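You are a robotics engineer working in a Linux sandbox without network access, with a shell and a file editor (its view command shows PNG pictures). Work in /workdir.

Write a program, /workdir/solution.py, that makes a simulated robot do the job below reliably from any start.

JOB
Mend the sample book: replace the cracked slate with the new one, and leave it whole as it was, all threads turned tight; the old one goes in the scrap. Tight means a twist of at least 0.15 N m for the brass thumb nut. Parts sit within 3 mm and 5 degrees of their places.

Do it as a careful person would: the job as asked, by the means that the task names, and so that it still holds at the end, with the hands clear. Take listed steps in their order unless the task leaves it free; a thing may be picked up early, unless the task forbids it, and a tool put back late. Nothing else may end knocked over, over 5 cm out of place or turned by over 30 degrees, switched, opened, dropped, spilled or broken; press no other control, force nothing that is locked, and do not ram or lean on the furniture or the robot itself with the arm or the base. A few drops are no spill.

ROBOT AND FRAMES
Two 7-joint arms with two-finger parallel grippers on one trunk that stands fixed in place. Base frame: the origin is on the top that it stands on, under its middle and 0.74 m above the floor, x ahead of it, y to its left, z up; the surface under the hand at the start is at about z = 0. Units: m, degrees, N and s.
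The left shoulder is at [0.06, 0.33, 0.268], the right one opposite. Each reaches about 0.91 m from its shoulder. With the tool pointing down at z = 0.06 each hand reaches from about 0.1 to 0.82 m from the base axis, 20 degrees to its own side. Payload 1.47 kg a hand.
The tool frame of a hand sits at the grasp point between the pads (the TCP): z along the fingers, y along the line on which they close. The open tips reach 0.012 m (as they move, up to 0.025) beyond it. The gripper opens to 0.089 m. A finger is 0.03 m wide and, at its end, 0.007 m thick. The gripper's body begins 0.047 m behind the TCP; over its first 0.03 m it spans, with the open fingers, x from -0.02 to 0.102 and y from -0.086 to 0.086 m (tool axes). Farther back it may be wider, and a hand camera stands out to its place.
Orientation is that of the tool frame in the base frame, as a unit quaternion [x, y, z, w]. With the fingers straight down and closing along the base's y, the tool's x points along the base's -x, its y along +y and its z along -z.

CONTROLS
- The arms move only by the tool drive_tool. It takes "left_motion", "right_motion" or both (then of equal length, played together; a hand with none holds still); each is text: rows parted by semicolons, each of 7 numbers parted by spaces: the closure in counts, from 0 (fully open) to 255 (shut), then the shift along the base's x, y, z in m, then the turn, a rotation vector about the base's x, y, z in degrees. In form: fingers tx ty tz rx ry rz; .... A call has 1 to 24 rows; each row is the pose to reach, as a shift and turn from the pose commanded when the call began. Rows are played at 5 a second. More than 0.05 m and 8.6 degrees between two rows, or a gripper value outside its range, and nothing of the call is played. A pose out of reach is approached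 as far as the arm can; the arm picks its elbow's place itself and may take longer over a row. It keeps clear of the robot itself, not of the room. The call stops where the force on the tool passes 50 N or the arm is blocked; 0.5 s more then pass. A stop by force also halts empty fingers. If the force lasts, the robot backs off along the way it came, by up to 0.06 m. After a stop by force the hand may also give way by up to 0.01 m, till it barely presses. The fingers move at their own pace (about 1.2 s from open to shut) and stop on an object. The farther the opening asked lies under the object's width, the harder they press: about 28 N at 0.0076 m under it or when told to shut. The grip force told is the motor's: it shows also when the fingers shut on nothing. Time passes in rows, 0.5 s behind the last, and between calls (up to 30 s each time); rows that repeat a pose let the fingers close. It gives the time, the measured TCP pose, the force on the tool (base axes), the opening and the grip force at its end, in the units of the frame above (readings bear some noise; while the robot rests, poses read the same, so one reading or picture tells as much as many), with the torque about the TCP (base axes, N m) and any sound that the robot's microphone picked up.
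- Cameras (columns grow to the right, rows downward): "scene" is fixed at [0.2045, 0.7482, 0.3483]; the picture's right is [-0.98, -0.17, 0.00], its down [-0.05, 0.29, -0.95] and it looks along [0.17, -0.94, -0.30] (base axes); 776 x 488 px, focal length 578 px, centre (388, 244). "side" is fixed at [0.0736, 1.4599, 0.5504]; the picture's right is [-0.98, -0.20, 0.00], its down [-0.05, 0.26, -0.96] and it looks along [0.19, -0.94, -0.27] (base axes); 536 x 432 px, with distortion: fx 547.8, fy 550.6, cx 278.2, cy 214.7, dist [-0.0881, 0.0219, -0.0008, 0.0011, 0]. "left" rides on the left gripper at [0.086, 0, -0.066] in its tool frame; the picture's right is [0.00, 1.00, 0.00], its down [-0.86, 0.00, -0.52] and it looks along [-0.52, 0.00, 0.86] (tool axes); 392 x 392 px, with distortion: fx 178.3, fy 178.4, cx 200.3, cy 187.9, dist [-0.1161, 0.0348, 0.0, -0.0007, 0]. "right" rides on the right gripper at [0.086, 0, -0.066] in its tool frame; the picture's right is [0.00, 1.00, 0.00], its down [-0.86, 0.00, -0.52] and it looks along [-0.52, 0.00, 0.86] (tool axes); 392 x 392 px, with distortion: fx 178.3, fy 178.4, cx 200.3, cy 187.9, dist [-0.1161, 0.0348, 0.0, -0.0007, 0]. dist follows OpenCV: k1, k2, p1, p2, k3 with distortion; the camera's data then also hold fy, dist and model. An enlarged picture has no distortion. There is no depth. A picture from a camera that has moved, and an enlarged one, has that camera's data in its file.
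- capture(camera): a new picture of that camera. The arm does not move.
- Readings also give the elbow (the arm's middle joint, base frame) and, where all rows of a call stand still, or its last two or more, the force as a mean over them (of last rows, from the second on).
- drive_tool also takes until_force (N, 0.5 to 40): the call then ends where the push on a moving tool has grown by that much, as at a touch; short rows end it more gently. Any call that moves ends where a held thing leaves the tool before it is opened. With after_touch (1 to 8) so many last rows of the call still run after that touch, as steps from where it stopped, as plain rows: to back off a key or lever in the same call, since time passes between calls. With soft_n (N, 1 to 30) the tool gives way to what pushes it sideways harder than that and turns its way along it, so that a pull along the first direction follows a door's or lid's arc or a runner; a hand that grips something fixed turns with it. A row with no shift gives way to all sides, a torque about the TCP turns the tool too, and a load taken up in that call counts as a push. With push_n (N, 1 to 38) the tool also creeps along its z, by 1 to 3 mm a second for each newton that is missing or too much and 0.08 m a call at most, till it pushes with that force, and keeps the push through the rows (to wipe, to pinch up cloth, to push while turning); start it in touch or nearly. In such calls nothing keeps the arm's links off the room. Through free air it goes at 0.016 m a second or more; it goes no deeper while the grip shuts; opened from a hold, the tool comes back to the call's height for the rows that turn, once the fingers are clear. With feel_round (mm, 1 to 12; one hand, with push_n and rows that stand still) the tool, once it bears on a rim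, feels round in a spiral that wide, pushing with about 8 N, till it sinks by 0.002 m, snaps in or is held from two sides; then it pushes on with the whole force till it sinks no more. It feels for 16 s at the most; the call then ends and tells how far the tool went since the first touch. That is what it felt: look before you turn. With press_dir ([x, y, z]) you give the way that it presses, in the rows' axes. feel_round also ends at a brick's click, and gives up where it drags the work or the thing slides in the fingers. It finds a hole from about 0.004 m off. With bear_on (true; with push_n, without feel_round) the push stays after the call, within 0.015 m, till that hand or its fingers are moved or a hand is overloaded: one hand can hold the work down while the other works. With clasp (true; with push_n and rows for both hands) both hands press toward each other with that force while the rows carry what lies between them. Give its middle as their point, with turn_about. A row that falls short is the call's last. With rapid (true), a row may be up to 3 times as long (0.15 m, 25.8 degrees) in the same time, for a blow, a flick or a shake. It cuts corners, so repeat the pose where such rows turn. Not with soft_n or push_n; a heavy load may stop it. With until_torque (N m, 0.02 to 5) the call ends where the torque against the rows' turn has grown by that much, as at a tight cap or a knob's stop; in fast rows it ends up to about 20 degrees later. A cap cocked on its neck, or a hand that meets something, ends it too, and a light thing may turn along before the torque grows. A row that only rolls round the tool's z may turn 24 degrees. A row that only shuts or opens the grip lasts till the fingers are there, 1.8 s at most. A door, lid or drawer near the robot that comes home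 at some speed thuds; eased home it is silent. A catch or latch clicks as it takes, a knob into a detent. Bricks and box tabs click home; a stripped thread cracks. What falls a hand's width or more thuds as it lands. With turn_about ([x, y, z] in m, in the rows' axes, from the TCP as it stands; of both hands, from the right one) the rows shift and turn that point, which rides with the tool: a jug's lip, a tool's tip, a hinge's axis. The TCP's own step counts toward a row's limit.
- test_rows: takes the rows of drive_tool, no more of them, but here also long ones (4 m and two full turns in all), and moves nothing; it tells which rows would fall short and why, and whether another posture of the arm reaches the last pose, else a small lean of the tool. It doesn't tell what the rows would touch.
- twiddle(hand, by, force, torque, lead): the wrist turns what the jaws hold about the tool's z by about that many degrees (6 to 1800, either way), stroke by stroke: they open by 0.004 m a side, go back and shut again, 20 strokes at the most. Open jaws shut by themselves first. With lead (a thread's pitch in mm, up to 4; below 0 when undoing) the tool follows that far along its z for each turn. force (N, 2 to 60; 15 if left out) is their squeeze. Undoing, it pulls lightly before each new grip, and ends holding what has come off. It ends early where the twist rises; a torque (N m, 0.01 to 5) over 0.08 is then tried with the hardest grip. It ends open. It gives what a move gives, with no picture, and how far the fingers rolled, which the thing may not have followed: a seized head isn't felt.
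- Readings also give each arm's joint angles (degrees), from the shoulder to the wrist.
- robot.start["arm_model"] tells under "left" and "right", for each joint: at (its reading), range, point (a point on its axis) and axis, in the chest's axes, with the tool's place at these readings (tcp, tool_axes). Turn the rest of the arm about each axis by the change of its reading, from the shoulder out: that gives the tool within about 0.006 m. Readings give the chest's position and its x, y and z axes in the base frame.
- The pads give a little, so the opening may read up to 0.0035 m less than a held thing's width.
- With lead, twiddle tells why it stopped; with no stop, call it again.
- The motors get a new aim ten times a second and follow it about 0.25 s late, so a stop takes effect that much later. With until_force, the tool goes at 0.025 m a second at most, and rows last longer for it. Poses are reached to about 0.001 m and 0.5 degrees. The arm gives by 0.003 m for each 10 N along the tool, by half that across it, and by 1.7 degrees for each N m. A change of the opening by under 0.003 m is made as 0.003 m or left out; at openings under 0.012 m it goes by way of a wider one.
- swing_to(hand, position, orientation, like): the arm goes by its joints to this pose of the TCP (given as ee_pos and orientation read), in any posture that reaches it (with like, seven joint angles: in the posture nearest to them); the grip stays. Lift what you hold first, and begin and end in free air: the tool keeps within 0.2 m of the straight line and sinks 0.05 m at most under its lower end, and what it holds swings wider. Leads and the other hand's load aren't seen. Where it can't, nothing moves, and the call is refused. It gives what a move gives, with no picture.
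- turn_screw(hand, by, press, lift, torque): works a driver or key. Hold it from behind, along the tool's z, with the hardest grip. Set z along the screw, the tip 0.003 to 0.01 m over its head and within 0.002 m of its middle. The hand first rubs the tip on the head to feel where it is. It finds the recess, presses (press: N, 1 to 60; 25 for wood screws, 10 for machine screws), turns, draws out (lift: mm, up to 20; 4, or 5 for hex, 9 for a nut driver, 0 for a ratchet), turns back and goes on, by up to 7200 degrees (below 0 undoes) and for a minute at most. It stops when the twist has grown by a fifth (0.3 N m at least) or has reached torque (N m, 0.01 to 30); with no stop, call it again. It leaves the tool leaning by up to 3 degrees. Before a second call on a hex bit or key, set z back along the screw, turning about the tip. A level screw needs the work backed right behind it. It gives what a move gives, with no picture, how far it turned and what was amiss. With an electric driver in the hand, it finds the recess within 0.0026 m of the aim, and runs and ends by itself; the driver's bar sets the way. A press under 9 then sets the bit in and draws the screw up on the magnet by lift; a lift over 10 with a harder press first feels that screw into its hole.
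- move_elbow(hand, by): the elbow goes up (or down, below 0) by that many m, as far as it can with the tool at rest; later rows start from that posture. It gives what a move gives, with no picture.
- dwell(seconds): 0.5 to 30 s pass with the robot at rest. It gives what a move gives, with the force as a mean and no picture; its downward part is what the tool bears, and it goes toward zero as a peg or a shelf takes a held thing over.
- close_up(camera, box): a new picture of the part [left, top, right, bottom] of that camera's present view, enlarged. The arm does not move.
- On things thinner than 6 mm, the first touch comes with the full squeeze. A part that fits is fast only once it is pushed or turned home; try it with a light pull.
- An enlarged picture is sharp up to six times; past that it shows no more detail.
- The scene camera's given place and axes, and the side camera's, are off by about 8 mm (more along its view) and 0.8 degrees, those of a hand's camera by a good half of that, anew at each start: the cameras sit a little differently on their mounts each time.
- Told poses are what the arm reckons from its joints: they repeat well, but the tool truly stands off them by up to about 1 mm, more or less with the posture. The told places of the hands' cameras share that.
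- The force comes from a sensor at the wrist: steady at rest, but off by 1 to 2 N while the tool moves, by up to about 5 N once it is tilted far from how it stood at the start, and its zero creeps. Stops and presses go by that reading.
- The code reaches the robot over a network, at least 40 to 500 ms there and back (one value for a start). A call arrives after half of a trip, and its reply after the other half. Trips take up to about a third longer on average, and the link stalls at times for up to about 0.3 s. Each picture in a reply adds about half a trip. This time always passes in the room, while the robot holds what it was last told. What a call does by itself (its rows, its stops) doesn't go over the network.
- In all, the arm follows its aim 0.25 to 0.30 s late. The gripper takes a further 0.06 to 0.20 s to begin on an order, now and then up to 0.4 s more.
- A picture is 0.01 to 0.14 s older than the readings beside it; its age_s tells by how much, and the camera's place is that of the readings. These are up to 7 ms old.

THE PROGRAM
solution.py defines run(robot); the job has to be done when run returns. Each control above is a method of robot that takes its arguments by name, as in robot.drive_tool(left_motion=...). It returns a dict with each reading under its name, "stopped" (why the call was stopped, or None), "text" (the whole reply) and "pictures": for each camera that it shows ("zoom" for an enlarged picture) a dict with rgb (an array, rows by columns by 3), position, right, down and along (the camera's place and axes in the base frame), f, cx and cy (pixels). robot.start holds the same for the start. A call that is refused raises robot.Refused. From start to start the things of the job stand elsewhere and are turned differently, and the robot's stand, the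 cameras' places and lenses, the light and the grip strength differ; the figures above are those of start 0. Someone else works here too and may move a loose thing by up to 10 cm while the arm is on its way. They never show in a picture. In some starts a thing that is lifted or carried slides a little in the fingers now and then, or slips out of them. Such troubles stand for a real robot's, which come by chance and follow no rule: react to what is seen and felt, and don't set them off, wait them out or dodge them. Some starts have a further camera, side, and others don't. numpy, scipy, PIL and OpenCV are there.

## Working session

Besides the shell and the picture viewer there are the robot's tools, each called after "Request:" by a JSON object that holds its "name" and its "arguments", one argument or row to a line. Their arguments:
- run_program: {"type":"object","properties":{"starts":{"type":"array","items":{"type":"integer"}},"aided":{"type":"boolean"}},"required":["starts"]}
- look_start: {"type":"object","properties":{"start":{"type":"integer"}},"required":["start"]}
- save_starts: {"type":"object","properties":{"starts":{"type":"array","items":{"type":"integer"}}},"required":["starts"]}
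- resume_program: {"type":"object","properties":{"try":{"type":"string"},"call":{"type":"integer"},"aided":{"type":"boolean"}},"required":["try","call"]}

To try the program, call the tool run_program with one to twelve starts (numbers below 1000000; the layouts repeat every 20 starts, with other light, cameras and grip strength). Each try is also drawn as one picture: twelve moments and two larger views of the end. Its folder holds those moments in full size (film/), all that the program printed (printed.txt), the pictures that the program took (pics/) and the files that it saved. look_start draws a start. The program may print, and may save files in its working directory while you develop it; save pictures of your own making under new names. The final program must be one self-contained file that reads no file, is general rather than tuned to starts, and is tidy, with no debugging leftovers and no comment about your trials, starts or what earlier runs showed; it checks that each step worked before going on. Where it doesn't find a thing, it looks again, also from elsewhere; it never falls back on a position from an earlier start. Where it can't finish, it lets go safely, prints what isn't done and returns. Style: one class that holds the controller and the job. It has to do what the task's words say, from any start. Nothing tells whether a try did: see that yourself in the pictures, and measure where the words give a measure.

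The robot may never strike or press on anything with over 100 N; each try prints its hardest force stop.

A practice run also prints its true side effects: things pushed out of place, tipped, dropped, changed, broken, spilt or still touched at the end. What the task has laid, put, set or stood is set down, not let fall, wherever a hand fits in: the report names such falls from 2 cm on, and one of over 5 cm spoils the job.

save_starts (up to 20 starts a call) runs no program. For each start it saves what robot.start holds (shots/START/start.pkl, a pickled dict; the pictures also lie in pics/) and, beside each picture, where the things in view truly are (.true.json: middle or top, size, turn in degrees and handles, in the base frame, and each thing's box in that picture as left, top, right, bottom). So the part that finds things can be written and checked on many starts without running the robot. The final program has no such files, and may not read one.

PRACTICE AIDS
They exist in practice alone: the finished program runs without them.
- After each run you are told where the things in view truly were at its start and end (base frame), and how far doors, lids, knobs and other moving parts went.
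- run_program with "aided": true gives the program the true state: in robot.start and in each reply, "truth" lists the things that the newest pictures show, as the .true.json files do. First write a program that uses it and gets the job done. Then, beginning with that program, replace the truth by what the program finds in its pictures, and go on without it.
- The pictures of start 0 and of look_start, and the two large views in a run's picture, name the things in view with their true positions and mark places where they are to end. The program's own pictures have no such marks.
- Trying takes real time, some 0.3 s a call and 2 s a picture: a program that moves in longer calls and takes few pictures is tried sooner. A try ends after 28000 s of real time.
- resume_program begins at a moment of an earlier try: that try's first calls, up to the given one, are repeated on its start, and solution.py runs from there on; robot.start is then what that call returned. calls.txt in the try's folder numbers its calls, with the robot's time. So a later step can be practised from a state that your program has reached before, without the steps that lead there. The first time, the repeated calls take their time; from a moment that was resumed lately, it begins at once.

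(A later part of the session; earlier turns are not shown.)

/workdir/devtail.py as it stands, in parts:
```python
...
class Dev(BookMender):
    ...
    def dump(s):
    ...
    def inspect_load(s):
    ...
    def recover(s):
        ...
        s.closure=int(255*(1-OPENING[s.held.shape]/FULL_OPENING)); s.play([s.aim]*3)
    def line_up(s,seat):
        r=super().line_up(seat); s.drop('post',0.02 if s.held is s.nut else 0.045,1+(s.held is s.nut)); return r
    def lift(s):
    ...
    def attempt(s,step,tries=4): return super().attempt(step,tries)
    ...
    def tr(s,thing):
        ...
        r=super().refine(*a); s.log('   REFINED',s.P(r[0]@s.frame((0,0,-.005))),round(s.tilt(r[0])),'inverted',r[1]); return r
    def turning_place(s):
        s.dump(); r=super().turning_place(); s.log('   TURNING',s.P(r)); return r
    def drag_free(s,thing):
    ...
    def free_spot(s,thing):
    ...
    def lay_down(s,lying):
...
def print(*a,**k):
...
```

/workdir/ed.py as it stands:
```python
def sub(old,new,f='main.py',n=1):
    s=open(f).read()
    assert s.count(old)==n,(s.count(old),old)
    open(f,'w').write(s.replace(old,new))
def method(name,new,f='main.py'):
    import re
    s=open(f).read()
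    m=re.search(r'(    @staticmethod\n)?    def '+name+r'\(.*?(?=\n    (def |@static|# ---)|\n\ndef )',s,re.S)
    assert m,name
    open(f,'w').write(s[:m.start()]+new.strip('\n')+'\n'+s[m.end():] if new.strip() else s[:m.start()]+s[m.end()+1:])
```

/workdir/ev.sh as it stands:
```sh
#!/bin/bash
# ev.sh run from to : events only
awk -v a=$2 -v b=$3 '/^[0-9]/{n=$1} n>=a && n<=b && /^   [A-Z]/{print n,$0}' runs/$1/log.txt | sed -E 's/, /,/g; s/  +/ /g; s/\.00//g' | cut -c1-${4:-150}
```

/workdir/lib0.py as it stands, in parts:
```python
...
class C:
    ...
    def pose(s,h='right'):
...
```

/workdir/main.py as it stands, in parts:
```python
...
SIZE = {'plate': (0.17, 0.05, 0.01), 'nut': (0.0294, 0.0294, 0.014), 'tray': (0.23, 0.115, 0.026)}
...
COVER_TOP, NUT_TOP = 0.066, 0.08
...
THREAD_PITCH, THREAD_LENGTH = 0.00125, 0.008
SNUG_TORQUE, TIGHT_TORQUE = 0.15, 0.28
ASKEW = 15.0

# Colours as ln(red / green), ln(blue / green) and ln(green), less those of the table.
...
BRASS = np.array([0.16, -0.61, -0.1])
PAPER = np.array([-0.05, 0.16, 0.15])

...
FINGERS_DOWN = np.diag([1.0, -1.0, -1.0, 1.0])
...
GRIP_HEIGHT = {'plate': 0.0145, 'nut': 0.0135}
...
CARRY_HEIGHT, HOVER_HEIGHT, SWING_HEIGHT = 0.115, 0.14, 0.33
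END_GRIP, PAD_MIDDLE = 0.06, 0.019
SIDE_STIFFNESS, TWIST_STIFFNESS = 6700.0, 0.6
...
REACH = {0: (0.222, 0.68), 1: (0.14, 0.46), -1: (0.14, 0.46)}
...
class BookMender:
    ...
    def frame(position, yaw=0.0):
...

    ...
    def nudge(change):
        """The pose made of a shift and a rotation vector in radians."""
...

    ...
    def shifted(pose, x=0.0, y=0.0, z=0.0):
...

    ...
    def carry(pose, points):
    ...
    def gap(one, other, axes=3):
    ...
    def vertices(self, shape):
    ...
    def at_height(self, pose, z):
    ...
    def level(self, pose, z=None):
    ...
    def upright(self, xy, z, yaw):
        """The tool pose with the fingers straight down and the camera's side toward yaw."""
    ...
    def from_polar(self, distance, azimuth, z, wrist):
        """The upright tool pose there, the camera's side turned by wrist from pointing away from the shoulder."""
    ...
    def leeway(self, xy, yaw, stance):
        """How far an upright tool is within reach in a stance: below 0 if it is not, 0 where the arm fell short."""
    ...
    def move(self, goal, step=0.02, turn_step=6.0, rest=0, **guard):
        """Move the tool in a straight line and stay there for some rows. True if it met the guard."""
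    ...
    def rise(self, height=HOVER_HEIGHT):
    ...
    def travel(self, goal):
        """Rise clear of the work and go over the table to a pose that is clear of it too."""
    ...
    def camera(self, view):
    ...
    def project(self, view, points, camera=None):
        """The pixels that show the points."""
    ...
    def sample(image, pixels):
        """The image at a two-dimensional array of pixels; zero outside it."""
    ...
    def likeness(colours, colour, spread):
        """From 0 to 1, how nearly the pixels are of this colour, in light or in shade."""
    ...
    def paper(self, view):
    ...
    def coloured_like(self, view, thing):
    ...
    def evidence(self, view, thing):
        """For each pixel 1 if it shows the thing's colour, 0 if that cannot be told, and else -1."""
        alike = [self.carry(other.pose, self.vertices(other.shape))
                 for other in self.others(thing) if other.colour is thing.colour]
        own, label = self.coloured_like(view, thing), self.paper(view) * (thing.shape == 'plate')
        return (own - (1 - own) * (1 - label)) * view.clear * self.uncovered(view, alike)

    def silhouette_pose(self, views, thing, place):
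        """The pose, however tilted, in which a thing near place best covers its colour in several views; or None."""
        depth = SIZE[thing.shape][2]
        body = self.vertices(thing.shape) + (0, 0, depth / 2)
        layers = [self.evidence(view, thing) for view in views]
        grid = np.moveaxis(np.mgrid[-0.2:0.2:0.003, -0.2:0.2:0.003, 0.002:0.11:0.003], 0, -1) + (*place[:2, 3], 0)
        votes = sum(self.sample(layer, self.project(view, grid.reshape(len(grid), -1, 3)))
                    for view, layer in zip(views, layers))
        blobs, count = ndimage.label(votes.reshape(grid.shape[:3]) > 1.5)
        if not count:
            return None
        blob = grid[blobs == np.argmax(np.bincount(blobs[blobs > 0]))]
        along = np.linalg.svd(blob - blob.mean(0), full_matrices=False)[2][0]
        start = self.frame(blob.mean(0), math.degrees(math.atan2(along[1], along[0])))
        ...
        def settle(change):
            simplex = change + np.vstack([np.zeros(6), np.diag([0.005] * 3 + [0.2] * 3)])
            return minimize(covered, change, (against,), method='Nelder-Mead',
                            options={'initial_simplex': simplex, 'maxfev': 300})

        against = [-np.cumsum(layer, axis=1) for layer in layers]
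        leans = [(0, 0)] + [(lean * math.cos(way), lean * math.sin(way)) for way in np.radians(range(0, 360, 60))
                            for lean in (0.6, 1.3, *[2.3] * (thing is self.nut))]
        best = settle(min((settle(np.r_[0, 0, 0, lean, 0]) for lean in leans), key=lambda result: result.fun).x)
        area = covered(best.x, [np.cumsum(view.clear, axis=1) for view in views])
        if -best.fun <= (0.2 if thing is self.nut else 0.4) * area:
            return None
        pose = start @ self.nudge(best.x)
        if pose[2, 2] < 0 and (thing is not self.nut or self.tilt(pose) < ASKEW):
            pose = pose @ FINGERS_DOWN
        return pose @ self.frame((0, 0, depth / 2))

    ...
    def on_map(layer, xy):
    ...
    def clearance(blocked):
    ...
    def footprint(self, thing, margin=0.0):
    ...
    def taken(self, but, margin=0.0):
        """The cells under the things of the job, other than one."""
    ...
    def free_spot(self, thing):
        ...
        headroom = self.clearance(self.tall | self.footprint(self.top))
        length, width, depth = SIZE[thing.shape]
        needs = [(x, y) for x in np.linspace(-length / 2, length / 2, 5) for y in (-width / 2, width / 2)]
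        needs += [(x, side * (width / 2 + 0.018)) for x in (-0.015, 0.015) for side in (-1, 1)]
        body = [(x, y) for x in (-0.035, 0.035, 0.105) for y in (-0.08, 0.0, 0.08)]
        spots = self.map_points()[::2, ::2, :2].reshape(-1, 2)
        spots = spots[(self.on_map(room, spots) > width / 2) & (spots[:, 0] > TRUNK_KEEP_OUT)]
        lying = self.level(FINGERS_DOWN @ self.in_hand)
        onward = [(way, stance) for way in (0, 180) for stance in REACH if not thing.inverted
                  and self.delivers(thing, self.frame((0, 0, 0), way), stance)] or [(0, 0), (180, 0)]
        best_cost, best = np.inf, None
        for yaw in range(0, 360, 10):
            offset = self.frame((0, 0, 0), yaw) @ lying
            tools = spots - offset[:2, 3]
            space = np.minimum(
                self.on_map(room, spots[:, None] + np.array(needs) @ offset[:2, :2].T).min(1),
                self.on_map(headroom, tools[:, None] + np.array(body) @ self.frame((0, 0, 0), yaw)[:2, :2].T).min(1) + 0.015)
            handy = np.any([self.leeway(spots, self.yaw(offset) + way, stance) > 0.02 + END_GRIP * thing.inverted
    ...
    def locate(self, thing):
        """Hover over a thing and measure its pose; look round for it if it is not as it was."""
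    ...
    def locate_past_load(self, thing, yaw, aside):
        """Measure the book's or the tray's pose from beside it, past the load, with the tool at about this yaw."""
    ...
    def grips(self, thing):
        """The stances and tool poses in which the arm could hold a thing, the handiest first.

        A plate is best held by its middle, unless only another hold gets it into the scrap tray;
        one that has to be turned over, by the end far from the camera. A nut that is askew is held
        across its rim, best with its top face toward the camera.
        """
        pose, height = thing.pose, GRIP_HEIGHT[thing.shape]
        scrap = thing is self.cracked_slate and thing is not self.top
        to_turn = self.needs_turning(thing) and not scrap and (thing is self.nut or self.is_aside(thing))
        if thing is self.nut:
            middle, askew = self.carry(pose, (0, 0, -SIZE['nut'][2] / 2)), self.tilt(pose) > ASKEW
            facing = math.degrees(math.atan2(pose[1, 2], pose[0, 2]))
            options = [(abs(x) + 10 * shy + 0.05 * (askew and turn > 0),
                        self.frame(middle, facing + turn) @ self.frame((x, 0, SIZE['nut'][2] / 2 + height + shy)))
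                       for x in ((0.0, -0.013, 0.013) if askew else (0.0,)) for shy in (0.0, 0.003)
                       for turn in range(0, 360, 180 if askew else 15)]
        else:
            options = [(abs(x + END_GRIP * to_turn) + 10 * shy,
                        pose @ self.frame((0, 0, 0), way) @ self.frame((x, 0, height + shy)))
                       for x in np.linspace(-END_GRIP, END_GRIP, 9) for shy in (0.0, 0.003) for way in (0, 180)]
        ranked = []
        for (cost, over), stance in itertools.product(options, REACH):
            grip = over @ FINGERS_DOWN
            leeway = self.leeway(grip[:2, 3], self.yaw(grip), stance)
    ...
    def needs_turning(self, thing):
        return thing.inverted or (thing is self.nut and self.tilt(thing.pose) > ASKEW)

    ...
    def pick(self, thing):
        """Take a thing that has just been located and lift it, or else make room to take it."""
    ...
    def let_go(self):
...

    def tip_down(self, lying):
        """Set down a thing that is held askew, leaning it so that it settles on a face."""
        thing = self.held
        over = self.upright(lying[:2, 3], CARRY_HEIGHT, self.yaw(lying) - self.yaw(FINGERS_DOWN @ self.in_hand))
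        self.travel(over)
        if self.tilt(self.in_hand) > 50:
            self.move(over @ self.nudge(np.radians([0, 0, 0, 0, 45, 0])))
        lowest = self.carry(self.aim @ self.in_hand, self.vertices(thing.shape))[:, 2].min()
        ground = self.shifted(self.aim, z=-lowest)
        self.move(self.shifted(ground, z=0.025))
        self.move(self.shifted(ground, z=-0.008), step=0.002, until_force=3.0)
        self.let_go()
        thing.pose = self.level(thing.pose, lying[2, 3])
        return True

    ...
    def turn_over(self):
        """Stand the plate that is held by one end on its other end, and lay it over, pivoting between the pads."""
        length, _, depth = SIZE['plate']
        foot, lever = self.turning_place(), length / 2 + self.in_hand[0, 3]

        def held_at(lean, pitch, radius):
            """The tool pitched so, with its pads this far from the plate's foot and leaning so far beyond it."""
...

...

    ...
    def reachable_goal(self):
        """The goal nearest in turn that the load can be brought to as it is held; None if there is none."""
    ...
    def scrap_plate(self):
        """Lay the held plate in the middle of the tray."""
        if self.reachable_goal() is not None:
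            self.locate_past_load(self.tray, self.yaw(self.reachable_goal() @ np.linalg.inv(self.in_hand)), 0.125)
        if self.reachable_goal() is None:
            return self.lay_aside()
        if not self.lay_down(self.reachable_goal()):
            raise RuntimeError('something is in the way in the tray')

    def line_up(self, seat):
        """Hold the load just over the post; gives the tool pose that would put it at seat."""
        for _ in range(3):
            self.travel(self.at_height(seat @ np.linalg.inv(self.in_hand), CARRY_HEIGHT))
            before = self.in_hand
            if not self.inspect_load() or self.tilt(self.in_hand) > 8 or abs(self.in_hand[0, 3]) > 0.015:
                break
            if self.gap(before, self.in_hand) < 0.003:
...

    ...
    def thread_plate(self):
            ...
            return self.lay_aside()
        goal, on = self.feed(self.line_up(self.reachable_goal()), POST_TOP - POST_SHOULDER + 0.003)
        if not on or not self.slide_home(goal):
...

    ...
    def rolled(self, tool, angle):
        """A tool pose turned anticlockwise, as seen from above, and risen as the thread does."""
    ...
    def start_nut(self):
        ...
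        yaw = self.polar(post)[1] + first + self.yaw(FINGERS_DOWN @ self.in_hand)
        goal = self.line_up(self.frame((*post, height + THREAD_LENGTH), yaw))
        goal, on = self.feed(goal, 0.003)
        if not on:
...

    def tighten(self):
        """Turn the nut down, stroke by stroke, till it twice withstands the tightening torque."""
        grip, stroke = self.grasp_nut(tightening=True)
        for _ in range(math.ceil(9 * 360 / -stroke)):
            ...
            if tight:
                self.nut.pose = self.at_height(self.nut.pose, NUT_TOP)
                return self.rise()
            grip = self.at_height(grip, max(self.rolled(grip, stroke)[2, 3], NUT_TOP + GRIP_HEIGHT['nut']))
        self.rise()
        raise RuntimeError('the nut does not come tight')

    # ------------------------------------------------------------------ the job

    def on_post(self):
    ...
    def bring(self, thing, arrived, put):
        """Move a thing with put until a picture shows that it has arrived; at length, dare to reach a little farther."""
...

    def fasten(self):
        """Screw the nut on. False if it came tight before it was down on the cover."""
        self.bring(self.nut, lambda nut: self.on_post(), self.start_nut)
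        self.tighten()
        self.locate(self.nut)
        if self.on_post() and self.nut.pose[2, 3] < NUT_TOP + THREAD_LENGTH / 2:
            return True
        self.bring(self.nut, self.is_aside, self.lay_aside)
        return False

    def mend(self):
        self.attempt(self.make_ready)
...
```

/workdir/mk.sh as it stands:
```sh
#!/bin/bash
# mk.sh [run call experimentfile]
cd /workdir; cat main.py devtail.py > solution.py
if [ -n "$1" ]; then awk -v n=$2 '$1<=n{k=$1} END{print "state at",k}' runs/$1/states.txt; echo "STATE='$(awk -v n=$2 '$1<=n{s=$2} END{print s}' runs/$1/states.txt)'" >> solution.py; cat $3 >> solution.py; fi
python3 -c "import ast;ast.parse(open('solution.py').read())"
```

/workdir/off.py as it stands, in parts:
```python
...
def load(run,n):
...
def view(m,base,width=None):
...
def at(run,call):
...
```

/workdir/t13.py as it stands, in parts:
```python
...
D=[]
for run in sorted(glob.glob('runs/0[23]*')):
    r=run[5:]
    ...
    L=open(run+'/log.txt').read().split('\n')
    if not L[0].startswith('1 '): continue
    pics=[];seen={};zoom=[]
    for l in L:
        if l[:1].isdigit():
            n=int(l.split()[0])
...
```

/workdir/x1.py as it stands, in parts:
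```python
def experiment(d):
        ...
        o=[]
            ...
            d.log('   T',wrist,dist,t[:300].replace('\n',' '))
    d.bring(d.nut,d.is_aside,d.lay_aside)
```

```bash
cd /workdir && cat > e.py <<'E'
from ed import *
sub("""        own, label = self.coloured_like(view, thing), self.paper(view) * (thing.shape == 'plate')
""","""        own, label = self.coloured_like(view, thing), self.paper(view) * (thing.shape == 'plate')
        if thing is self.nut:
            own = np.maximum(own, self.likeness(view.colours, BRASS_ON_BLUE, 0.15))
""")
sub("""PAPER = np.array""","""BRASS_ON_BLUE = np.array([-0.2, -0.02, -1.1])
PAPER = np.array""")
method('tip_down','''
    def tip_down(self):
        """Lower a load that is not level till it or the fingers touch the table, and let it settle."""
        thing = self.held
        lowest = self.carry(self.aim @ self.in_hand, self.vertices(thing.shape))[:, 2].min()
        ground = self.shifted(self.aim, z=-lowest)
        if not self.move(self.shifted(ground, z=0.025), step=0.005, until_force=5.0):
            self.move(self.shifted(ground, z=-0.008), step=0.002, until_force=3.0)
        self.let_go()
        thing.pose = self.at_height(thing.pose, SIZE[thing.shape][2])
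''')
method('turning_place','''
    def turning_place(self, start, end, distances, wrists):
        """The upright tool pose on the table with most room to lay the hand out from start to end along its x."""
        room = self.clearance(~self.free | self.taken(self.held))
        headroom = self.clearance(self.tall | self.footprint(self.top))

        def space(place):
            way = self.carry(place, np.linspace((start, 0, 0), (end, 0, 0), 25))[:, :2]
            return min(self.on_map(room, way[:15]).min() - 0.04, self.on_map(headroom, way).min() - 0.06, 0.05)

        place = max((self.from_polar(distance, azimuth, 0.0, wrist) for wrist in wrists
                     for distance in distances for azimuth in range(-70, 50, 5)), key=space)
        if space(place) < 0:
            raise RuntimeError('there is no room to turn the %s over' % self.held.name)
        return place
''')
sub("""        foot, lever = self.turning_place(), length / 2 + self.in_hand[0, 3]
""","""        foot = self.turning_place(0.0, 0.36, (0.24, 0.28, 0.32), (0, -20, 20, -40, 40))
        lever = length / 2 + self.in_hand[0, 3]
""")
method('lay_aside','''
    def righting_pitch(self):
        """How far the hand would have to pitch its camera up for the load's top face to be up; 0 if it cannot help."""
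        if self.held is not self.nut or self.stance or abs(self.carry(self.in_hand, (0, 0, -0.007))[0]) > 0.006:
            return 0.0
        if self.tilt(self.in_hand) < ASKEW:
            return 180.0 * self.nut.inverted
        return max(0.0, math.degrees(math.atan2(self.in_hand[0, 2], -self.in_hand[2, 2])))

    def right_nut(self):
        """Set the nut down pitched face up; one that is upside down gets only as far as its rim at one go."""
        place = self.at_height(self.turning_place(0.03, -0.33, (0.36, 0.42, 0.48, 0.32), (60, -60, 80)), CARRY_HEIGHT)
        self.travel(place)
        self.move(place @ self.nudge(np.radians([0, 0, 0, 0, min(self.righting_pitch(), 78.0), 0])))
        self.nut.inverted = False
        self.tip_down()
        self.move(self.at_height(place, HOVER_HEIGHT))

    def lay_aside(self):
        """Lay the held thing on a free part of the table."""
        thing = self.held
        if self.righting_pitch():
            return self.right_nut()
        for _ in range(3):
            spot = self.free_spot(thing)
            if self.tilt(self.in_hand) > ASKEW:
                self.travel(self.at_height(spot @ np.linalg.inv(self.level(FINGERS_DOWN @ self.in_hand))
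                                           @ FINGERS_DOWN, CARRY_HEIGHT))
                return self.tip_down()
            if self.lay_down(spot):
                return
            thing.pose = spot
            self.free &= ~self.footprint(thing)
        raise RuntimeError('no free place was found for the %s' % thing.name)
''')
sub("""        onward = [(way, stance) for way in (0, 180) for stance in REACH if not thing.inverted
""","""        onward = [(way, stance) for way in (0, 180) for stance in REACH if not self.needs_turning(thing)
""")
sub("""        if self.reachable_goal() is not None:
            yaws = [self.yaw(self.top.pose) + way for way in (0, 180)]
            self.locate_past_load(self.top, max(yaws, key=lambda yaw: self.leeway(self.top.pose[:2, 3], yaw, self.stance)), 0.06)
        if self.reachable_goal() is None:
            return self.lay_aside()
""","""        if self.nut.inverted or self.reachable_goal() is None:
            return self.lay_aside()
        yaw = max((self.yaw(self.top.pose) + way for way in (0, 180)),
                  key=lambda yaw: self.leeway(self.top.pose[:2, 3], yaw, self.stance))
        self.locate_past_load(self.top, yaw, 0.06)
        if self.reachable_goal() is None:
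            return self.lay_aside()
""")
sub("""            if not self.inspect_load() or self.tilt(self.in_hand) > 8 or abs(self.in_hand[0, 3]) > 0.015:
""","""            if not self.inspect_load() or self.tilt(self.in_hand) > 8 or abs(self.in_hand[0, 3]) > off_centre:
""")
sub("""    def line_up(self, seat):
        \"\"\"Hold the load just over the post; gives the tool pose that would put it at seat.\"\"\"
""","""    def line_up(self, seat, off_centre):
        \"\"\"Hold the load, if it is no more off centre than this, over the post; gives the tool pose for its seat.\"\"\"
""")
sub("self.line_up(self.reachable_goal())","self.line_up(self.reachable_goal(), 0.015)")
sub("THREAD_LENGTH), yaw))\n","THREAD_LENGTH), yaw), 0.004)\n")
sub("""        \"\"\"Turn the nut down, stroke by stroke, till it twice withstands the tightening torque.\"\"\"
""","""        \"\"\"Turn the nut down, stroke by stroke, till it twice withstands the torque. False if it only spins.\"\"\"
""")
sub("""                self.nut.pose = self.at_height(self.nut.pose, NUT_TOP)
                return self.rise()
            grip = self.at_height(grip, max(self.rolled(grip, stroke)[2, 3], NUT_TOP + GRIP_HEIGHT['nut']))
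        self.rise()
        raise RuntimeError('the nut does not come tight')
""","""                break
            grip = self.at_height(grip, max(self.rolled(grip, stroke)[2, 3], NUT_TOP + GRIP_HEIGHT['nut']))
        self.nut.pose = self.at_height(self.nut.pose, NUT_TOP)
        self.rise()
        return tight
""")
method('fasten','''
    def fasten(self):
        """Screw the nut on. False if it had to come off again: tight too high up, or upside down and never tight."""
        self.bring(self.nut, lambda nut: self.on_post(), self.start_nut)
        self.nut.inverted = not self.tighten()
        self.locate(self.nut)
        if self.on_post() and not self.nut.inverted and self.nut.pose[2, 3] < NUT_TOP + THREAD_LENGTH / 2:
            return True
        self.bring(self.nut, self.is_aside, self.lay_aside)
        return False
''')
sub("""    def line_up(s,seat):
        r=super().line_up(seat)""","""    def line_up(s,*a):
        r=super().line_up(*a)""",f='devtail.py')
sub("""    def turning_place(s):
        s.dump(); r=super().turning_place()""","""    def turning_place(s,*a):
        s.dump(); r=super().turning_place(*a)""",f='devtail.py')
E
python3 e.py; sed -i "s/glob.glob('runs\/0\[23\]\*')/glob.glob('runs\/0[234]*')/; s/    if not L\[0\].startswith('1 '): continue//" t13.py; python3 t13.py | tail -1; python3 t15.py | awk '{$2="";print}' | cut -c1-90; python3 - <<'E'
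from off import *
D=pickle.load(open('v/nuts.pkl','rb'))
r,p,c,yaw,tilt,m,vs,ins=D[-1]
for v in vs:
    cam_=m.camera(v)[:3,3]; d=cam_[:2]-c[:2]; d/=np.linalg.norm(d)
    pts=np.array([[(c[0]+d[0]*.0147,c[1]+d[1]*.0147,z) for z in(.078,.075,.072)]])
    print(m.sample(v.colours,m.project(v,pts)).round(2).tolist())
E
```

```text
0  [0.468, 0.05, 0.076] 23.0 err [1.3 0.9 1.2] tilt 22 dir 112 yaw 154.0 1.0s
2  [0.342, -0.114, 0.077] 40.0 err [0.2 2.5 3.3] tilt 141 dir -89 yaw 121.0 1.0s
3  [0.342, -0.114, 0.077] 40.0 err [ 0.5 -0.1 0.8] tilt 39 dir 94 yaw 121.0 0.9s
5  [0.273, -0.224, 0.076] 24.0 err [-0.8 -0.4 -0.3] tilt 28 dir -49 yaw -47.0 0.8s
6  [0.317, -0.207, 0.03] 89.0 err [ 0.1 -0.5 -0.4] tilt 87 dir -125 yaw -39.0 0.8s
7  [0.317, -0.207, 0.03] 89.0 err [ 0.2 -0.6 1.1] tilt 90 dir -130 yaw -39.0 0.9s
9  [0.292, -0.124, 0.079] 51.0 err [-0.4 -0.1 -1. ] tilt 56 dir -163 yaw 55.0 0.8s
10  [0.292, -0.124, 0.079] 52.0 err [-0.1 0.4 -1. ] tilt 56 dir -161 yaw 55.0 0.8s
11  [0.401, 0.004, 0.014] 90.0 err [-0.8 0.1 -0.1] tilt 87 dir -128 yaw 140.0 0.9s
12  [0.401, 0.004, 0.014] 90.0 err [-0.9 -0.3 0.2] tilt 85 dir -128 yaw 140.0 0.9s
13  [0.305, -0.158, 0.03] 90.0 err [-1.2 -0.4 1.6] tilt 84 dir 6 yaw -88.0 0.9s
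14  [0.305, -0.158, 0.03] 90.0 err [-1.7 -0.2 2.3] tilt 91 dir 1 yaw -88.0 0.9s
15  [0.326, -0.157, 0.014] 90.0 err [ 1.2 -0.5 1.9] tilt 96 dir -177 yaw -89.0 0.8s
16  [0.304, -0.183, 0.03] 90.0 err [-0.4 0.3 0.7] tilt 92 dir -176 yaw -88.0 0.8s
17  [0.304, -0.183, 0.03] 90.0 err [-0.4 0.3 1.6] tilt 94 dir -173 yaw -88.0 0.9s
18  [0.109, -0.19, 0.014] 90.0 err [-0.4 1. 1.1] tilt 90 dir -133 yaw -43.0 0.8s
19  [0.109, -0.19, 0.014] 90.0 err [-1. -0.4 -0.2] tilt 90 dir -134 yaw -43.0 0.9s
20  [0.251, -0.097, 0.08] 90.0 err [ 0.7 -2.2 0.5] tilt 101 dir 122 yaw -134.0 0.9s
21  [0.251, -0.097, 0.08] 90.0 err [ 0.4 -1.8 -0.1] tilt 101 dir 123 yaw -134.0 0.9s
[[[-0.23999999463558197, 0.5299999713897705, -1.100000023841858], [-0.3199999928474426, 0.6200000047683716, -1.100000023841858], [-0.3799999952316284, 0.6299999952316284, -1.0399999618530273]]]
[[[0.10999999940395355, -0.25, -0.699999988079071], [0.10999999940395355, -0.25999999046325684, -0.800000011920929], [0.09000000357627869, -0.1899999976158142, -0.7900000214576721]]]
[[[-0.3799999952316284, 0.6399999856948853, -0.7200000286102295], [-0.38999998569488525, 0.6399999856948853, -0.6700000166893005], [-0.4099999964237213, 0.6499999761581421, -0.6499999761581421]]]Traceback (most recent call last):
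  File "/workdir/t13.py", line 13, in <module>
    n=int(l.split()[0])
ValueError: invalid literal for int() with base 10: '0.03'
```

```bash
cd /workdir && sed -i "s/if l\[:1\].isdigit():/if l.split() and l.split()[0].isdigit() and len(l.split())>2 and l[0]!=' ':/" t13.py && python3 t13.py | tail -2; python3 - <<'E'
from ed import *
sub("""        best = settle(min((settle(np.r_[0, 0, 0, lean, 0]) for lean in leans), key=lambda result: result.fun).x)
""","""        rough = sorted((settle(np.r_[0, 0, 0, lean, 0]) for lean in leans), key=lambda result: result.fun)
        best = min((settle(result.x) for result in rough[:5]), key=lambda result: result.fun)
""")
E
python3 t15.py | awk '{$2="";print}' | cut -c1-90
```

```text
037_start52 [765, 768, 772] [0.251, -0.097, 0.08] 90.0 None None [True, True, True]
045_start48 [121, 124, 128] [0.301, -0.151, 0.073] 0.0 (300.1 -151.2 76.3 y-38.54 t-13.07,29.59 [True, True, True]
0  [0.468, 0.05, 0.076] 23.0 err [0.7 2.2 4.9] tilt 159 dir -69 yaw 154.0 1.2s
2  [0.342, -0.114, 0.077] 40.0 err [0.2 0. 0.3] tilt 39 dir 91 yaw 121.0 1.2s
3  [0.342, -0.114, 0.077] 40.0 err [ 0.4 -0.1 0.8] tilt 39 dir 93 yaw 121.0 1.1s
5  [0.273, -0.224, 0.076] 24.0 err [-0.8 -0.4 -0.3] tilt 28 dir -49 yaw -47.0 0.9s
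6  [0.317, -0.207, 0.03] 89.0 err [ 0.1 -0.5 -0.4] tilt 87 dir -125 yaw -39.0 0.9s
7  [0.317, -0.207, 0.03] 89.0 err [ 0.2 -0.6 1.1] tilt 90 dir -130 yaw -39.0 1.0s
9  [0.292, -0.124, 0.079] 51.0 err [-0.4 -0. -0.8] tilt 57 dir -162 yaw 55.0 0.9s
10  [0.292, -0.124, 0.079] 52.0 err [-0.1 0.4 -1. ] tilt 56 dir -161 yaw 55.0 0.9s
11  [0.401, 0.004, 0.014] 90.0 err [-0.8 0.1 -0.1] tilt 87 dir -128 yaw 140.0 1.0s
12  [0.401, 0.004, 0.014] 90.0 err [-0.7 -0.4 0.5] tilt 85 dir -127 yaw 140.0 0.9s
13  [0.305, -0.158, 0.03] 90.0 err [-1.1 -0.3 2. ] tilt 84 dir 5 yaw -88.0 0.9s
14  [0.305, -0.158, 0.03] 90.0 err [-1.8 -0. 3.1] tilt 91 dir 2 yaw -88.0 0.9s
15  [0.326, -0.157, 0.014] 90.0 err [-0.6 -0.1 5.1] tilt 90 dir 0 yaw -89.0 0.9s
16  [0.304, -0.183, 0.03] 90.0 err [-0.4 0.3 0.7] tilt 92 dir -176 yaw -88.0 0.9s
17  [0.304, -0.183, 0.03] 90.0 err [-0.5 0.4 1.4] tilt 94 dir -173 yaw -88.0 0.9s
18  [0.109, -0.19, 0.014] 90.0 err [-0.4 1. 1.1] tilt 90 dir -133 yaw -43.0 0.8s
19  [0.109, -0.19, 0.014] 90.0 err [-1. -0.4 -0.2] tilt 90 dir -134 yaw -43.0 0.9s
20  [0.251, -0.097, 0.08] 90.0 err [ 0.7 -2.2 0.5] tilt 101 dir 122 yaw -134.0 0.9s
21  [0.251, -0.097, 0.08] 90.0 err [ 0.4 -1.8 -0.1] tilt 101 dir 123 yaw -134.0 0.9s
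22  [0.301, -0.151, 0.073] 0.0 err [-0.8 -0.6 2.9] tilt 14 dir 143 yaw -174.0 0.8s
```

View /workdir/v/a.png

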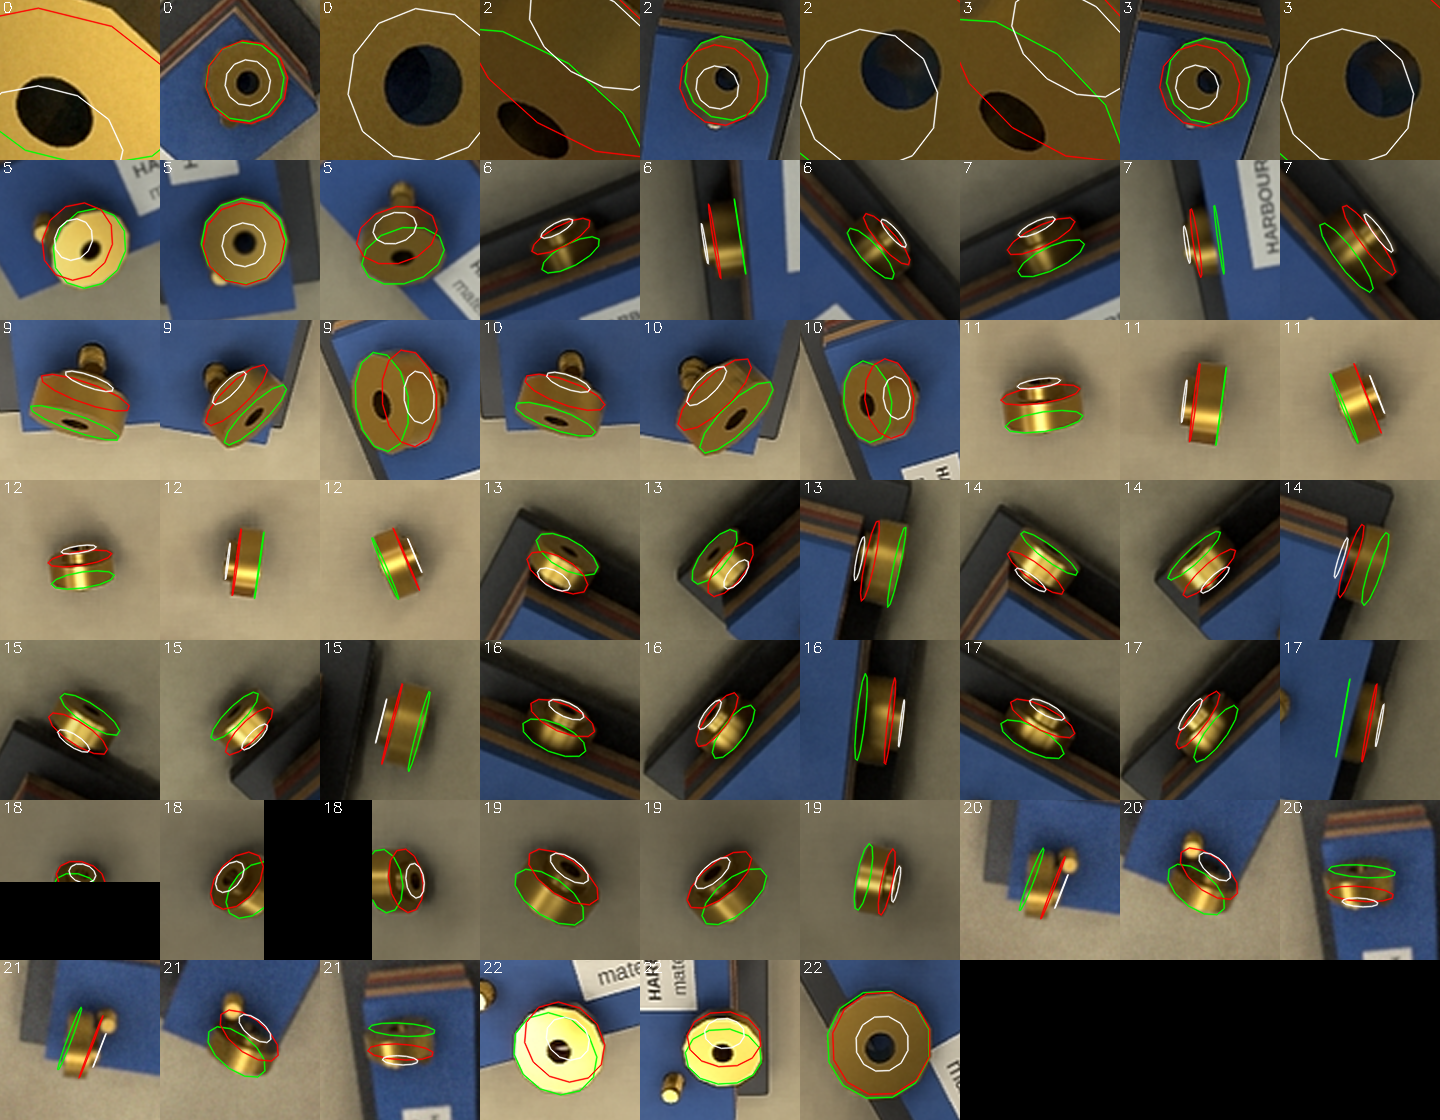

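```bash
cd /workdir && cat > e.py <<'E'
from ed import *
sub("""        if pose[2, 2] < 0 and (thing is not self.nut or self.tilt(pose) < ASKEW):""","""        if pose[2, 2] < 0 and (thing is not self.nut or self.tilt(pose) < 45):""")
sub("""                self.travel(self.at_height(spot @ np.linalg.inv(self.level(FINGERS_DOWN @ self.in_hand))
                                           @ FINGERS_DOWN, CARRY_HEIGHT))
""","""                yaw = self.yaw(spot) - self.yaw(FINGERS_DOWN @ self.in_hand)
                self.travel(self.upright(spot[:2, 3], CARRY_HEIGHT, yaw))
""")
sub("""        \"\"\"The pose, however tilted, in which a thing near place best covers its colour in several views; or None.\"\"\"
""","""        \"\"\"The pose, however tilted, in which a thing near place best covers its colour in several views; or None.

        Which face is up shows only on a nut that stands about on its rim, by its collar.
        \"\"\"
""")
E
python3 e.py; cat > x1.py <<'E'
def experiment(d):
    try: d.travel(d.from_polar(0.4,-30,0.25,0))
    except RuntimeError as e: print(e); d.recover()
    d.bring(d.nut,d.is_aside,d.lay_aside)
    d.pick(d.nut); d.nut.inverted=True; d.lay_aside()
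    d.locate(d.nut); d.nut.pose=d.nut.pose@d.frame((0,0,-.014))@FINGERS_DOWN
    d.pick(d.nut); d.lay_aside(); d.locate(d.nut); print('prepared',d.n,d.tr(d.nut))
    d.attempt(d.fasten)
E
./mk.sh 037_start48 113 x1.py
```

```text
state at 113
```

Request:
{"name": "resume_program", "arguments": {
  "try": "037_start48",
  "call": 113,
  "aided": true
}}

```text
start 48: the program ran to its end; ended at 306 s after 57 calls; force stops 0; side effects: book nut is still touched; picture: runs/046_start48/film.png
truly, at the start (base frame, m): sample book back middle [0.343, -0.161, 0.039], turned -45.0 degrees; cork sample middle [0.343, -0.161, 0.021], turned -45.0 degrees; brick sample middle [0.343, -0.161, 0.031], turned -45.0 degrees; new slate middle [0.205, -0.405, 0.005], turned 64.0 degrees; oak sample middle [0.343, -0.161, 0.051], turned -45.0 degrees; sample book cover middle [0.343, -0.161, 0.061], turned -45.0 degrees; brass thumb nut middle [0.301, -0.119, 0.073], turned -45.0 degrees; cracked slate middle [0.343, -0.161, 0.041], turned -45.0 degrees; scrap top [0.285, 0.159, 0.004], turned -56.0 degrees; sample book leaflet middle [0.563, -0.257, 0.133], turned -90.0 degrees; scrap tray middle [0.285, 0.159, 0.013], turned -56.0 degrees
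truly, at the end (base frame, m): sample book back middle [0.344, -0.162, 0.039], turned -44.0 degrees; cork sample middle [0.344, -0.162, 0.021], turned -44.0 degrees; brick sample middle [0.344, -0.162, 0.031], turned -44.0 degrees; new slate middle [0.205, -0.405, 0.005], turned 64.0 degrees; oak sample middle [0.344, -0.162, 0.051], turned -44.0 degrees; sample book cover middle [0.344, -0.162, 0.061], turned -44.0 degrees; brass thumb nut middle [0.182, -0.654, 0.137], turned -87.0 degrees; cracked slate middle [0.344, -0.162, 0.041], turned -44.0 degrees; scrap top [0.285, 0.159, 0.004], turned -56.0 degrees
the thumb nut left the fingers
Traceback (most recent call last):
  File "solution.py", line 1686, in run
    try: experiment(d) if STATE else d.run()
         ~~~~~~~~~~^^^
  File "solution.py", line 1696, in experiment
    d.pick(d.nut); d.lay_aside(); d.locate(d.nut); print('prepared',d.n,d.tr(d.nut))
                   ~~~~~~~~~~~^^
  File "solution.py", line 1242, in lay_aside
    if self.lay_down(spot):
       ~~~~~~~~~~~~~^^^^^^
  File "solution.py", line 1675, in lay_down
    return super().lay_down(lying)
           ~~~~~~~~~~~~~~~~^^^^^^^
  File "solution.py", line 1155, in lay_down
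    self.carry_over(lying)
    ~~~~~~~~~~~~~~~^^^^^^^
  File "solution.py", line 1151, in carry_over
    self.travel(self.at_height(tool, max(CARRY_HEIGHT, self.aim[2, 3])))
    ~~~~~~~~~~~^^^^^^^^^^^^^^^^^^^^^^^^^^^^^^^^^^^^^^^^^^^^^^^^^^^^^^^^^
  File "solution.py", line 303, in travel
    self.play(poses[1:] + [goal])
    ~~~~~~~~~^^^^^^^^^^^^^^^^^^^^
  File "solution.py", line 227, in play
    raise RuntimeError('the arm ' + reply['stopped'])
RuntimeError: the arm stopped in row 24 (right hand): the arm was blocked (hand on something outside); the commanded pose is now the measured one
calls 170 time 306.4
```

```bash
cd /workdir; ./ev.sh 046_start48 0 999 140 | awk '$0!=p{print}{p=$0}' | head -60
```

```text
115 RECOVER the thumb nut left the fingers
129 SILHOUETTE thumb nut (300.1 -151.9 75.1 y-53.85 t13.39,2.90) 14 truth [0.301,-0.151,0.073] -174.0 0
129 NOTE thumb nut (298.8 -150.8 81.9 y-53.85 t-0,0) moved 35.3 truth [0.301,-0.151,0.073] -174.0 0
129 GRIP thumb nut (0,'(0.0 0.0 13.5 y98.85 t0,0)',0.044)
136 SPOT thumb nut (400.0 0.0 14.0 y-48.88 t-0,0)
146 NOTE thumb nut (400.5 -0.7 14.0 y-48.83 t-0,0) moved 0.8 truth [0.401,01,07] -168.0 0
146 GRIP thumb nut (0,'(0.0 0.0 13.5 y93.83 t0,0)',0.044)
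152 TURNING (183.0 -668.4 0.0 y-10 t0,0)
162 NOTE thumb nut (183.4 -665.3 14.0 y0 t0,0) moved 14.3 truth [0.184,-0.666,07] 27.0 180
162 GRIP thumb nut (0,'(0.0 0.0 -27.5 y75 t0,0)',0.044)
169 SPOT thumb nut (200.0 -660.0 14.0 y4.79 t0,0)
```

```bash
cd /workdir && awk '/^[0-9]/{n=$1} n>=152' runs/046_start48/log.txt | grep -v "  fit" | sed -E 's/, /,/g' | cut -c1-200; python3 - <<'E'
from off import *
m,v=at('046_start48',162); cv2.imwrite('v/a.png',np.uint8(v.rgb[...,::-1]))
E
```

```text
152 264s rise<lift (400.0 -1.2 117.7 y45.03 t-0.11,-0.04) F [-0.7,-0.1,-0.1] M [0.0,-0.11,-0.01] w29.2 q [26,10,18,125,-4,46,2] 
   TURNING (183.0 -668.4 0.0 y-10.00 t0.00,0.00)
153 270s travel<right_nut (182.4 -668.5 115.2 y-9.98 t-0.09,0.24) F [-0.2,-0.1,-0.6] M [0.02,-0.03,-0.01] w29.2 q [-30,-14,-40,149,-13,43,-50] 
154 273s right_nut<lay_aside (183.0 -668.6 114.4 y-9.44 t55.98,0.07) F [1.1,-1.0,-1.9] M [-0.01,-0.12,0.12] w29.2 q [-15,-72,-107,157,8,30,-116] 
155 277s tip_down<right_nut (183.5 -668.4 43.6 y-10.26 t56.01,-0.10) F [1.4,-1.5,-2.1] M [0.0,-0.13,0.19] w29.2 q [-8,-77,-120,151,4,28,-123] 
156 278s tip_down<right_nut (183.3 -668.2 37.1 y-10.26 t56.01,-0.10) F [1.6,-0.9,-1.3] M [0.01,-0.05,0.11] w29.2 q [-7,-77,-121,151,4,28,-124] {'stopped': "stopped in row 6 (right hand): the force on 
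157 280s set_opening<let_go (183.3 -668.2 37.1 y-9.92 t56.01,-0.01) F [1.3,-1.0,-1.1] M [0.0,-0.07,0.13] w43.6 q [-7,-77,-121,151,4,27,-124] 
158 281s let_go<tip_down (158.6 -664.3 42.2 y-9.92 t56.01,-0.01) F [1.2,-1.5,-1.4] M [0.0,-0.14,0.19] w43.6 q [-11,-75,-120,150,4,32,-124] 
159 283s rise<let_go (159.1 -663.7 140.4 y-9.86 t55.98,0.00) F [1.4,-1.0,-1.3] M [-0.01,-0.12,0.12] w43.6 q [-22,-69,-102,157,9,37,-113] 
160 286s right_nut<lay_aside (182.5 -668.3 139.6 y-9.98 t0.14,0.33) F [-0.6,-0.1,-0.1] M [0.01,-0.08,0.0] w43.6 q [-35,-17,-34,147,-13,47,-50] 
161 290s travel<locate (196.2 -671.5 139.5 y-74.79 t-0.18,0.14) F [-0.5,-0.4,-0.1] M [0.05,-0.07,0.0] w43.6 q [-43,-13,-25,145,-8,47,13] 
162 PIC confirm<locate
   NOTE thumb nut (183.4 -665.3 14.0 y0.00 t0.00,0.00) moved 14.3 truth [0.184,-0.666,0.007] 27.0 180
   GRIP thumb nut (0,'(0.0 0.0 -27.5 y75.00 t0.00,0.00)',0.044)
   GRIP thumb nut (0,'(0.0 0.0 -27.5 y75.00 t0.00,0.00)',0.044)
163 291s travel<lower_open_hand (182.9 -665.3 139.6 y-74.79 t-0.18,0.14) F [-0.1,-0.3,0.1] M [0.04,-0.01,-0.01] w43.6 q [-44,-16,-26,147,-9,47,12] 
164 293s lower_open_hand<pick (182.6 -665.6 52.5 y-74.79 t-0.18,0.14) F [-0.4,0.0,0.0] M [0.0,-0.06,0.0] w43.6 q [-42,-1,-28,152,-1,29,6] 
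165 295s lower_open_hand<pick (182.9 -664.9 27.3 y-74.79 t-0.18,0.14) F [-0.5,-0.2,0.3] M [0.03,-0.07,-0.01] w43.6 q [-41,5,-28,152,5,24,1] 
166 296s set_opening<close_on (182.9 -664.9 27.4 y-74.79 t-0.18,0.14) F [-0.5,-0.2,0.3] M [0.02,-0.08,-0.01] w29.2 q [-41,4,-28,152,5,24,1] 
167 297s pick<experiment (182.8 -665.1 29.0 y-74.79 t-0.18,0.14) F [-0.2,-0.4,-0.7] M [0.05,-0.03,-0.01] w29.2 q [-41,4,-28,152,4,24,2] 
168 299s lift<lift (182.7 -664.9 39.3 y-74.79 t-0.18,0.14) F [-0.3,-0.1,-0.4] M [0.02,-0.04,-0.01] w29.2 q [-41,2,-28,152,2,26,4] 
169 300s rise<lift (182.3 -665.2 117.0 y-74.79 t-0.18,0.14) F [-0.8,0.0,-0.8] M [-0.01,-0.11,-0.02] w29.2 q [-43,-13,-28,149,-9,43,12] 
   SPOT thumb nut (200.0 -660.0 14.0 y4.79 t0.00,0.00)
170 306s travel<carry_over (190.0 -670.1 128.1 y27.07 t-0.55,-51.48) F [1.0,1.9,2.4] M [-0.25,-0.26,0.2] w29.2 q [-60,88,-11,39,-12,168,-112] {'stopped': 'stopped in row 24 (right hand): the arm was b
```

```bash
cd /workdir && cat > e.py <<'E'
from ed import *
sub("ASKEW = 15.0\n","ASKEW, ON_RIM = 15.0, 45.0\n")
sub("self.tilt(pose) < 45):","self.tilt(pose) < ON_RIM):")
sub("END_GRIP, PAD_MIDDLE = 0.06, 0.019","END_GRIP, RIM_GRIP, PAD_MIDDLE = 0.06, 0.011, 0.019")
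sub("""            options = [(abs(x) + 10 * shy + 0.05 * (askew and turn > 0),
""","""            options = [(abs(x - RIM_GRIP * to_turn) + 10 * shy + 0.05 * (askew and to_turn and turn > 0),
""")
sub("""                       for x in ((0.0, -0.013, 0.013) if askew else (0.0,)) for shy in (0.0, 0.003)
""","""                       for x in ((0.0, RIM_GRIP, -0.013, 0.013) if askew or to_turn else (0.0,)) for shy in (0.0, 0.003)
""")
sub("""        one that has to be turned over, by the end far from the camera. A nut that is askew is held
        across its rim, best with its top face toward the camera.
""","""        one that has to be turned over, by the end far from the camera. A nut that has to be turned is
        best held at the pads' edge far from the camera and, if it stands on its rim, facing the camera.
""")
sub("(thing is self.nut and self.tilt(thing.pose) > ASKEW)","(thing is self.nut and self.tilt(thing.pose) > ON_RIM)")
method('righting_pitch','''
    def righting_pitch(self):
        """How far the hand has to pitch its camera up to turn the nut face up; 0 if it is not held for that."""
        offset = self.carry(self.in_hand, (0, 0, -SIZE['nut'][2] / 2))[0]
        if self.held is not self.nut or not self.needs_turning(self.nut) or self.stance or offset > -RIM_GRIP / 2:
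            return 0.0
        if self.tilt(self.in_hand) < ON_RIM:
            return 180.0
        return max(0.0, math.degrees(math.atan2(self.in_hand[0, 2], -self.in_hand[2, 2])))
''')
sub("min(self.righting_pitch(), 78.0)","min(0.7 * self.righting_pitch(), 75.0)")
sub("""            return min(self.on_map(room, way[:15]).min() - 0.04, self.on_map(headroom, way).min() - 0.06, 0.05)
""","""            spare = min(self.on_map(room, way[:15]).min() - 0.04, self.on_map(headroom, way).min() - 0.06, 0.05)
            return spare - 0.001 * self.gap(place, self.aim)
""")
E
python3 e.py; cat > x1.py <<'E'
def experiment(d):
    try: d.travel(d.from_polar(0.4,-30,0.25,0))
    except RuntimeError as e: print(e); d.recover()
    d.bring(d.nut,d.is_aside,d.lay_aside)
    d.nut.inverted=True; d.pick(d.nut); d.lay_aside()
    d.locate(d.nut)
    if d.tilt(d.nut.pose)>45:
        d.nut.pose=d.nut.pose@d.frame((0,0,-.014))@FINGERS_DOWN
        d.pick(d.nut); d.lay_aside(); d.locate(d.nut)
    print('prepared',d.n,d.tr(d.nut))
    d.attempt(d.fasten)
E
./mk.sh 037_start48 113 x1.py
```

```text
state at 113
```

Request:
{"name": "resume_program", "arguments": {
  "try": "037_start48",
  "call": 113,
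  "aided": true
}}

```text
start 48: the program ran to its end; ended at 869 s after 347 calls; force stops 0; side effects: none; picture: runs/047_start48/film.png
truly, at the start (base frame, m): sample book back middle [0.343, -0.161, 0.039], turned -45.0 degrees; cork sample middle [0.343, -0.161, 0.021], turned -45.0 degrees; brick sample middle [0.343, -0.161, 0.031], turned -45.0 degrees; new slate middle [0.205, -0.405, 0.005], turned 64.0 degrees; oak sample middle [0.343, -0.161, 0.051], turned -45.0 degrees; sample book cover middle [0.343, -0.161, 0.061], turned -45.0 degrees; brass thumb nut middle [0.301, -0.119, 0.073], turned -45.0 degrees; cracked slate middle [0.343, -0.161, 0.041], turned -45.0 degrees; scrap top [0.285, 0.159, 0.004], turned -56.0 degrees; sample book leaflet middle [0.563, -0.257, 0.133], turned -90.0 degrees; scrap tray middle [0.285, 0.159, 0.013], turned -56.0 degrees
truly, at the end (base frame, m): sample book back middle [0.344, -0.162, 0.039], turned -44.0 degrees; cork sample middle [0.343, -0.162, 0.021], turned -44.0 degrees; brick sample middle [0.343, -0.162, 0.031], turned -44.0 degrees; new slate middle [0.205, -0.405, 0.005], turned 64.0 degrees; oak sample middle [0.343, -0.162, 0.051], turned -44.0 degrees; sample book cover middle [0.343, -0.162, 0.061], turned -44.0 degrees; brass thumb nut middle [0.3, -0.121, 0.073], turned -114.0 degrees; cracked slate middle [0.343, -0.162, 0.041], turned -44.0 degrees; scrap top [0.285, 0.159, 0.004], turned -56.0 degrees; sample book leaflet middle [0.563, -0.257, 0.133], turned -90.0 degrees; scrap tray middle [0.285, 0.159, 0.013], turned -56.0 degrees
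the thumb nut left the fingers
prepared 187 truth [0.36, -0.452, 0.007] 78.0 180
calls 460 time 868.3
```

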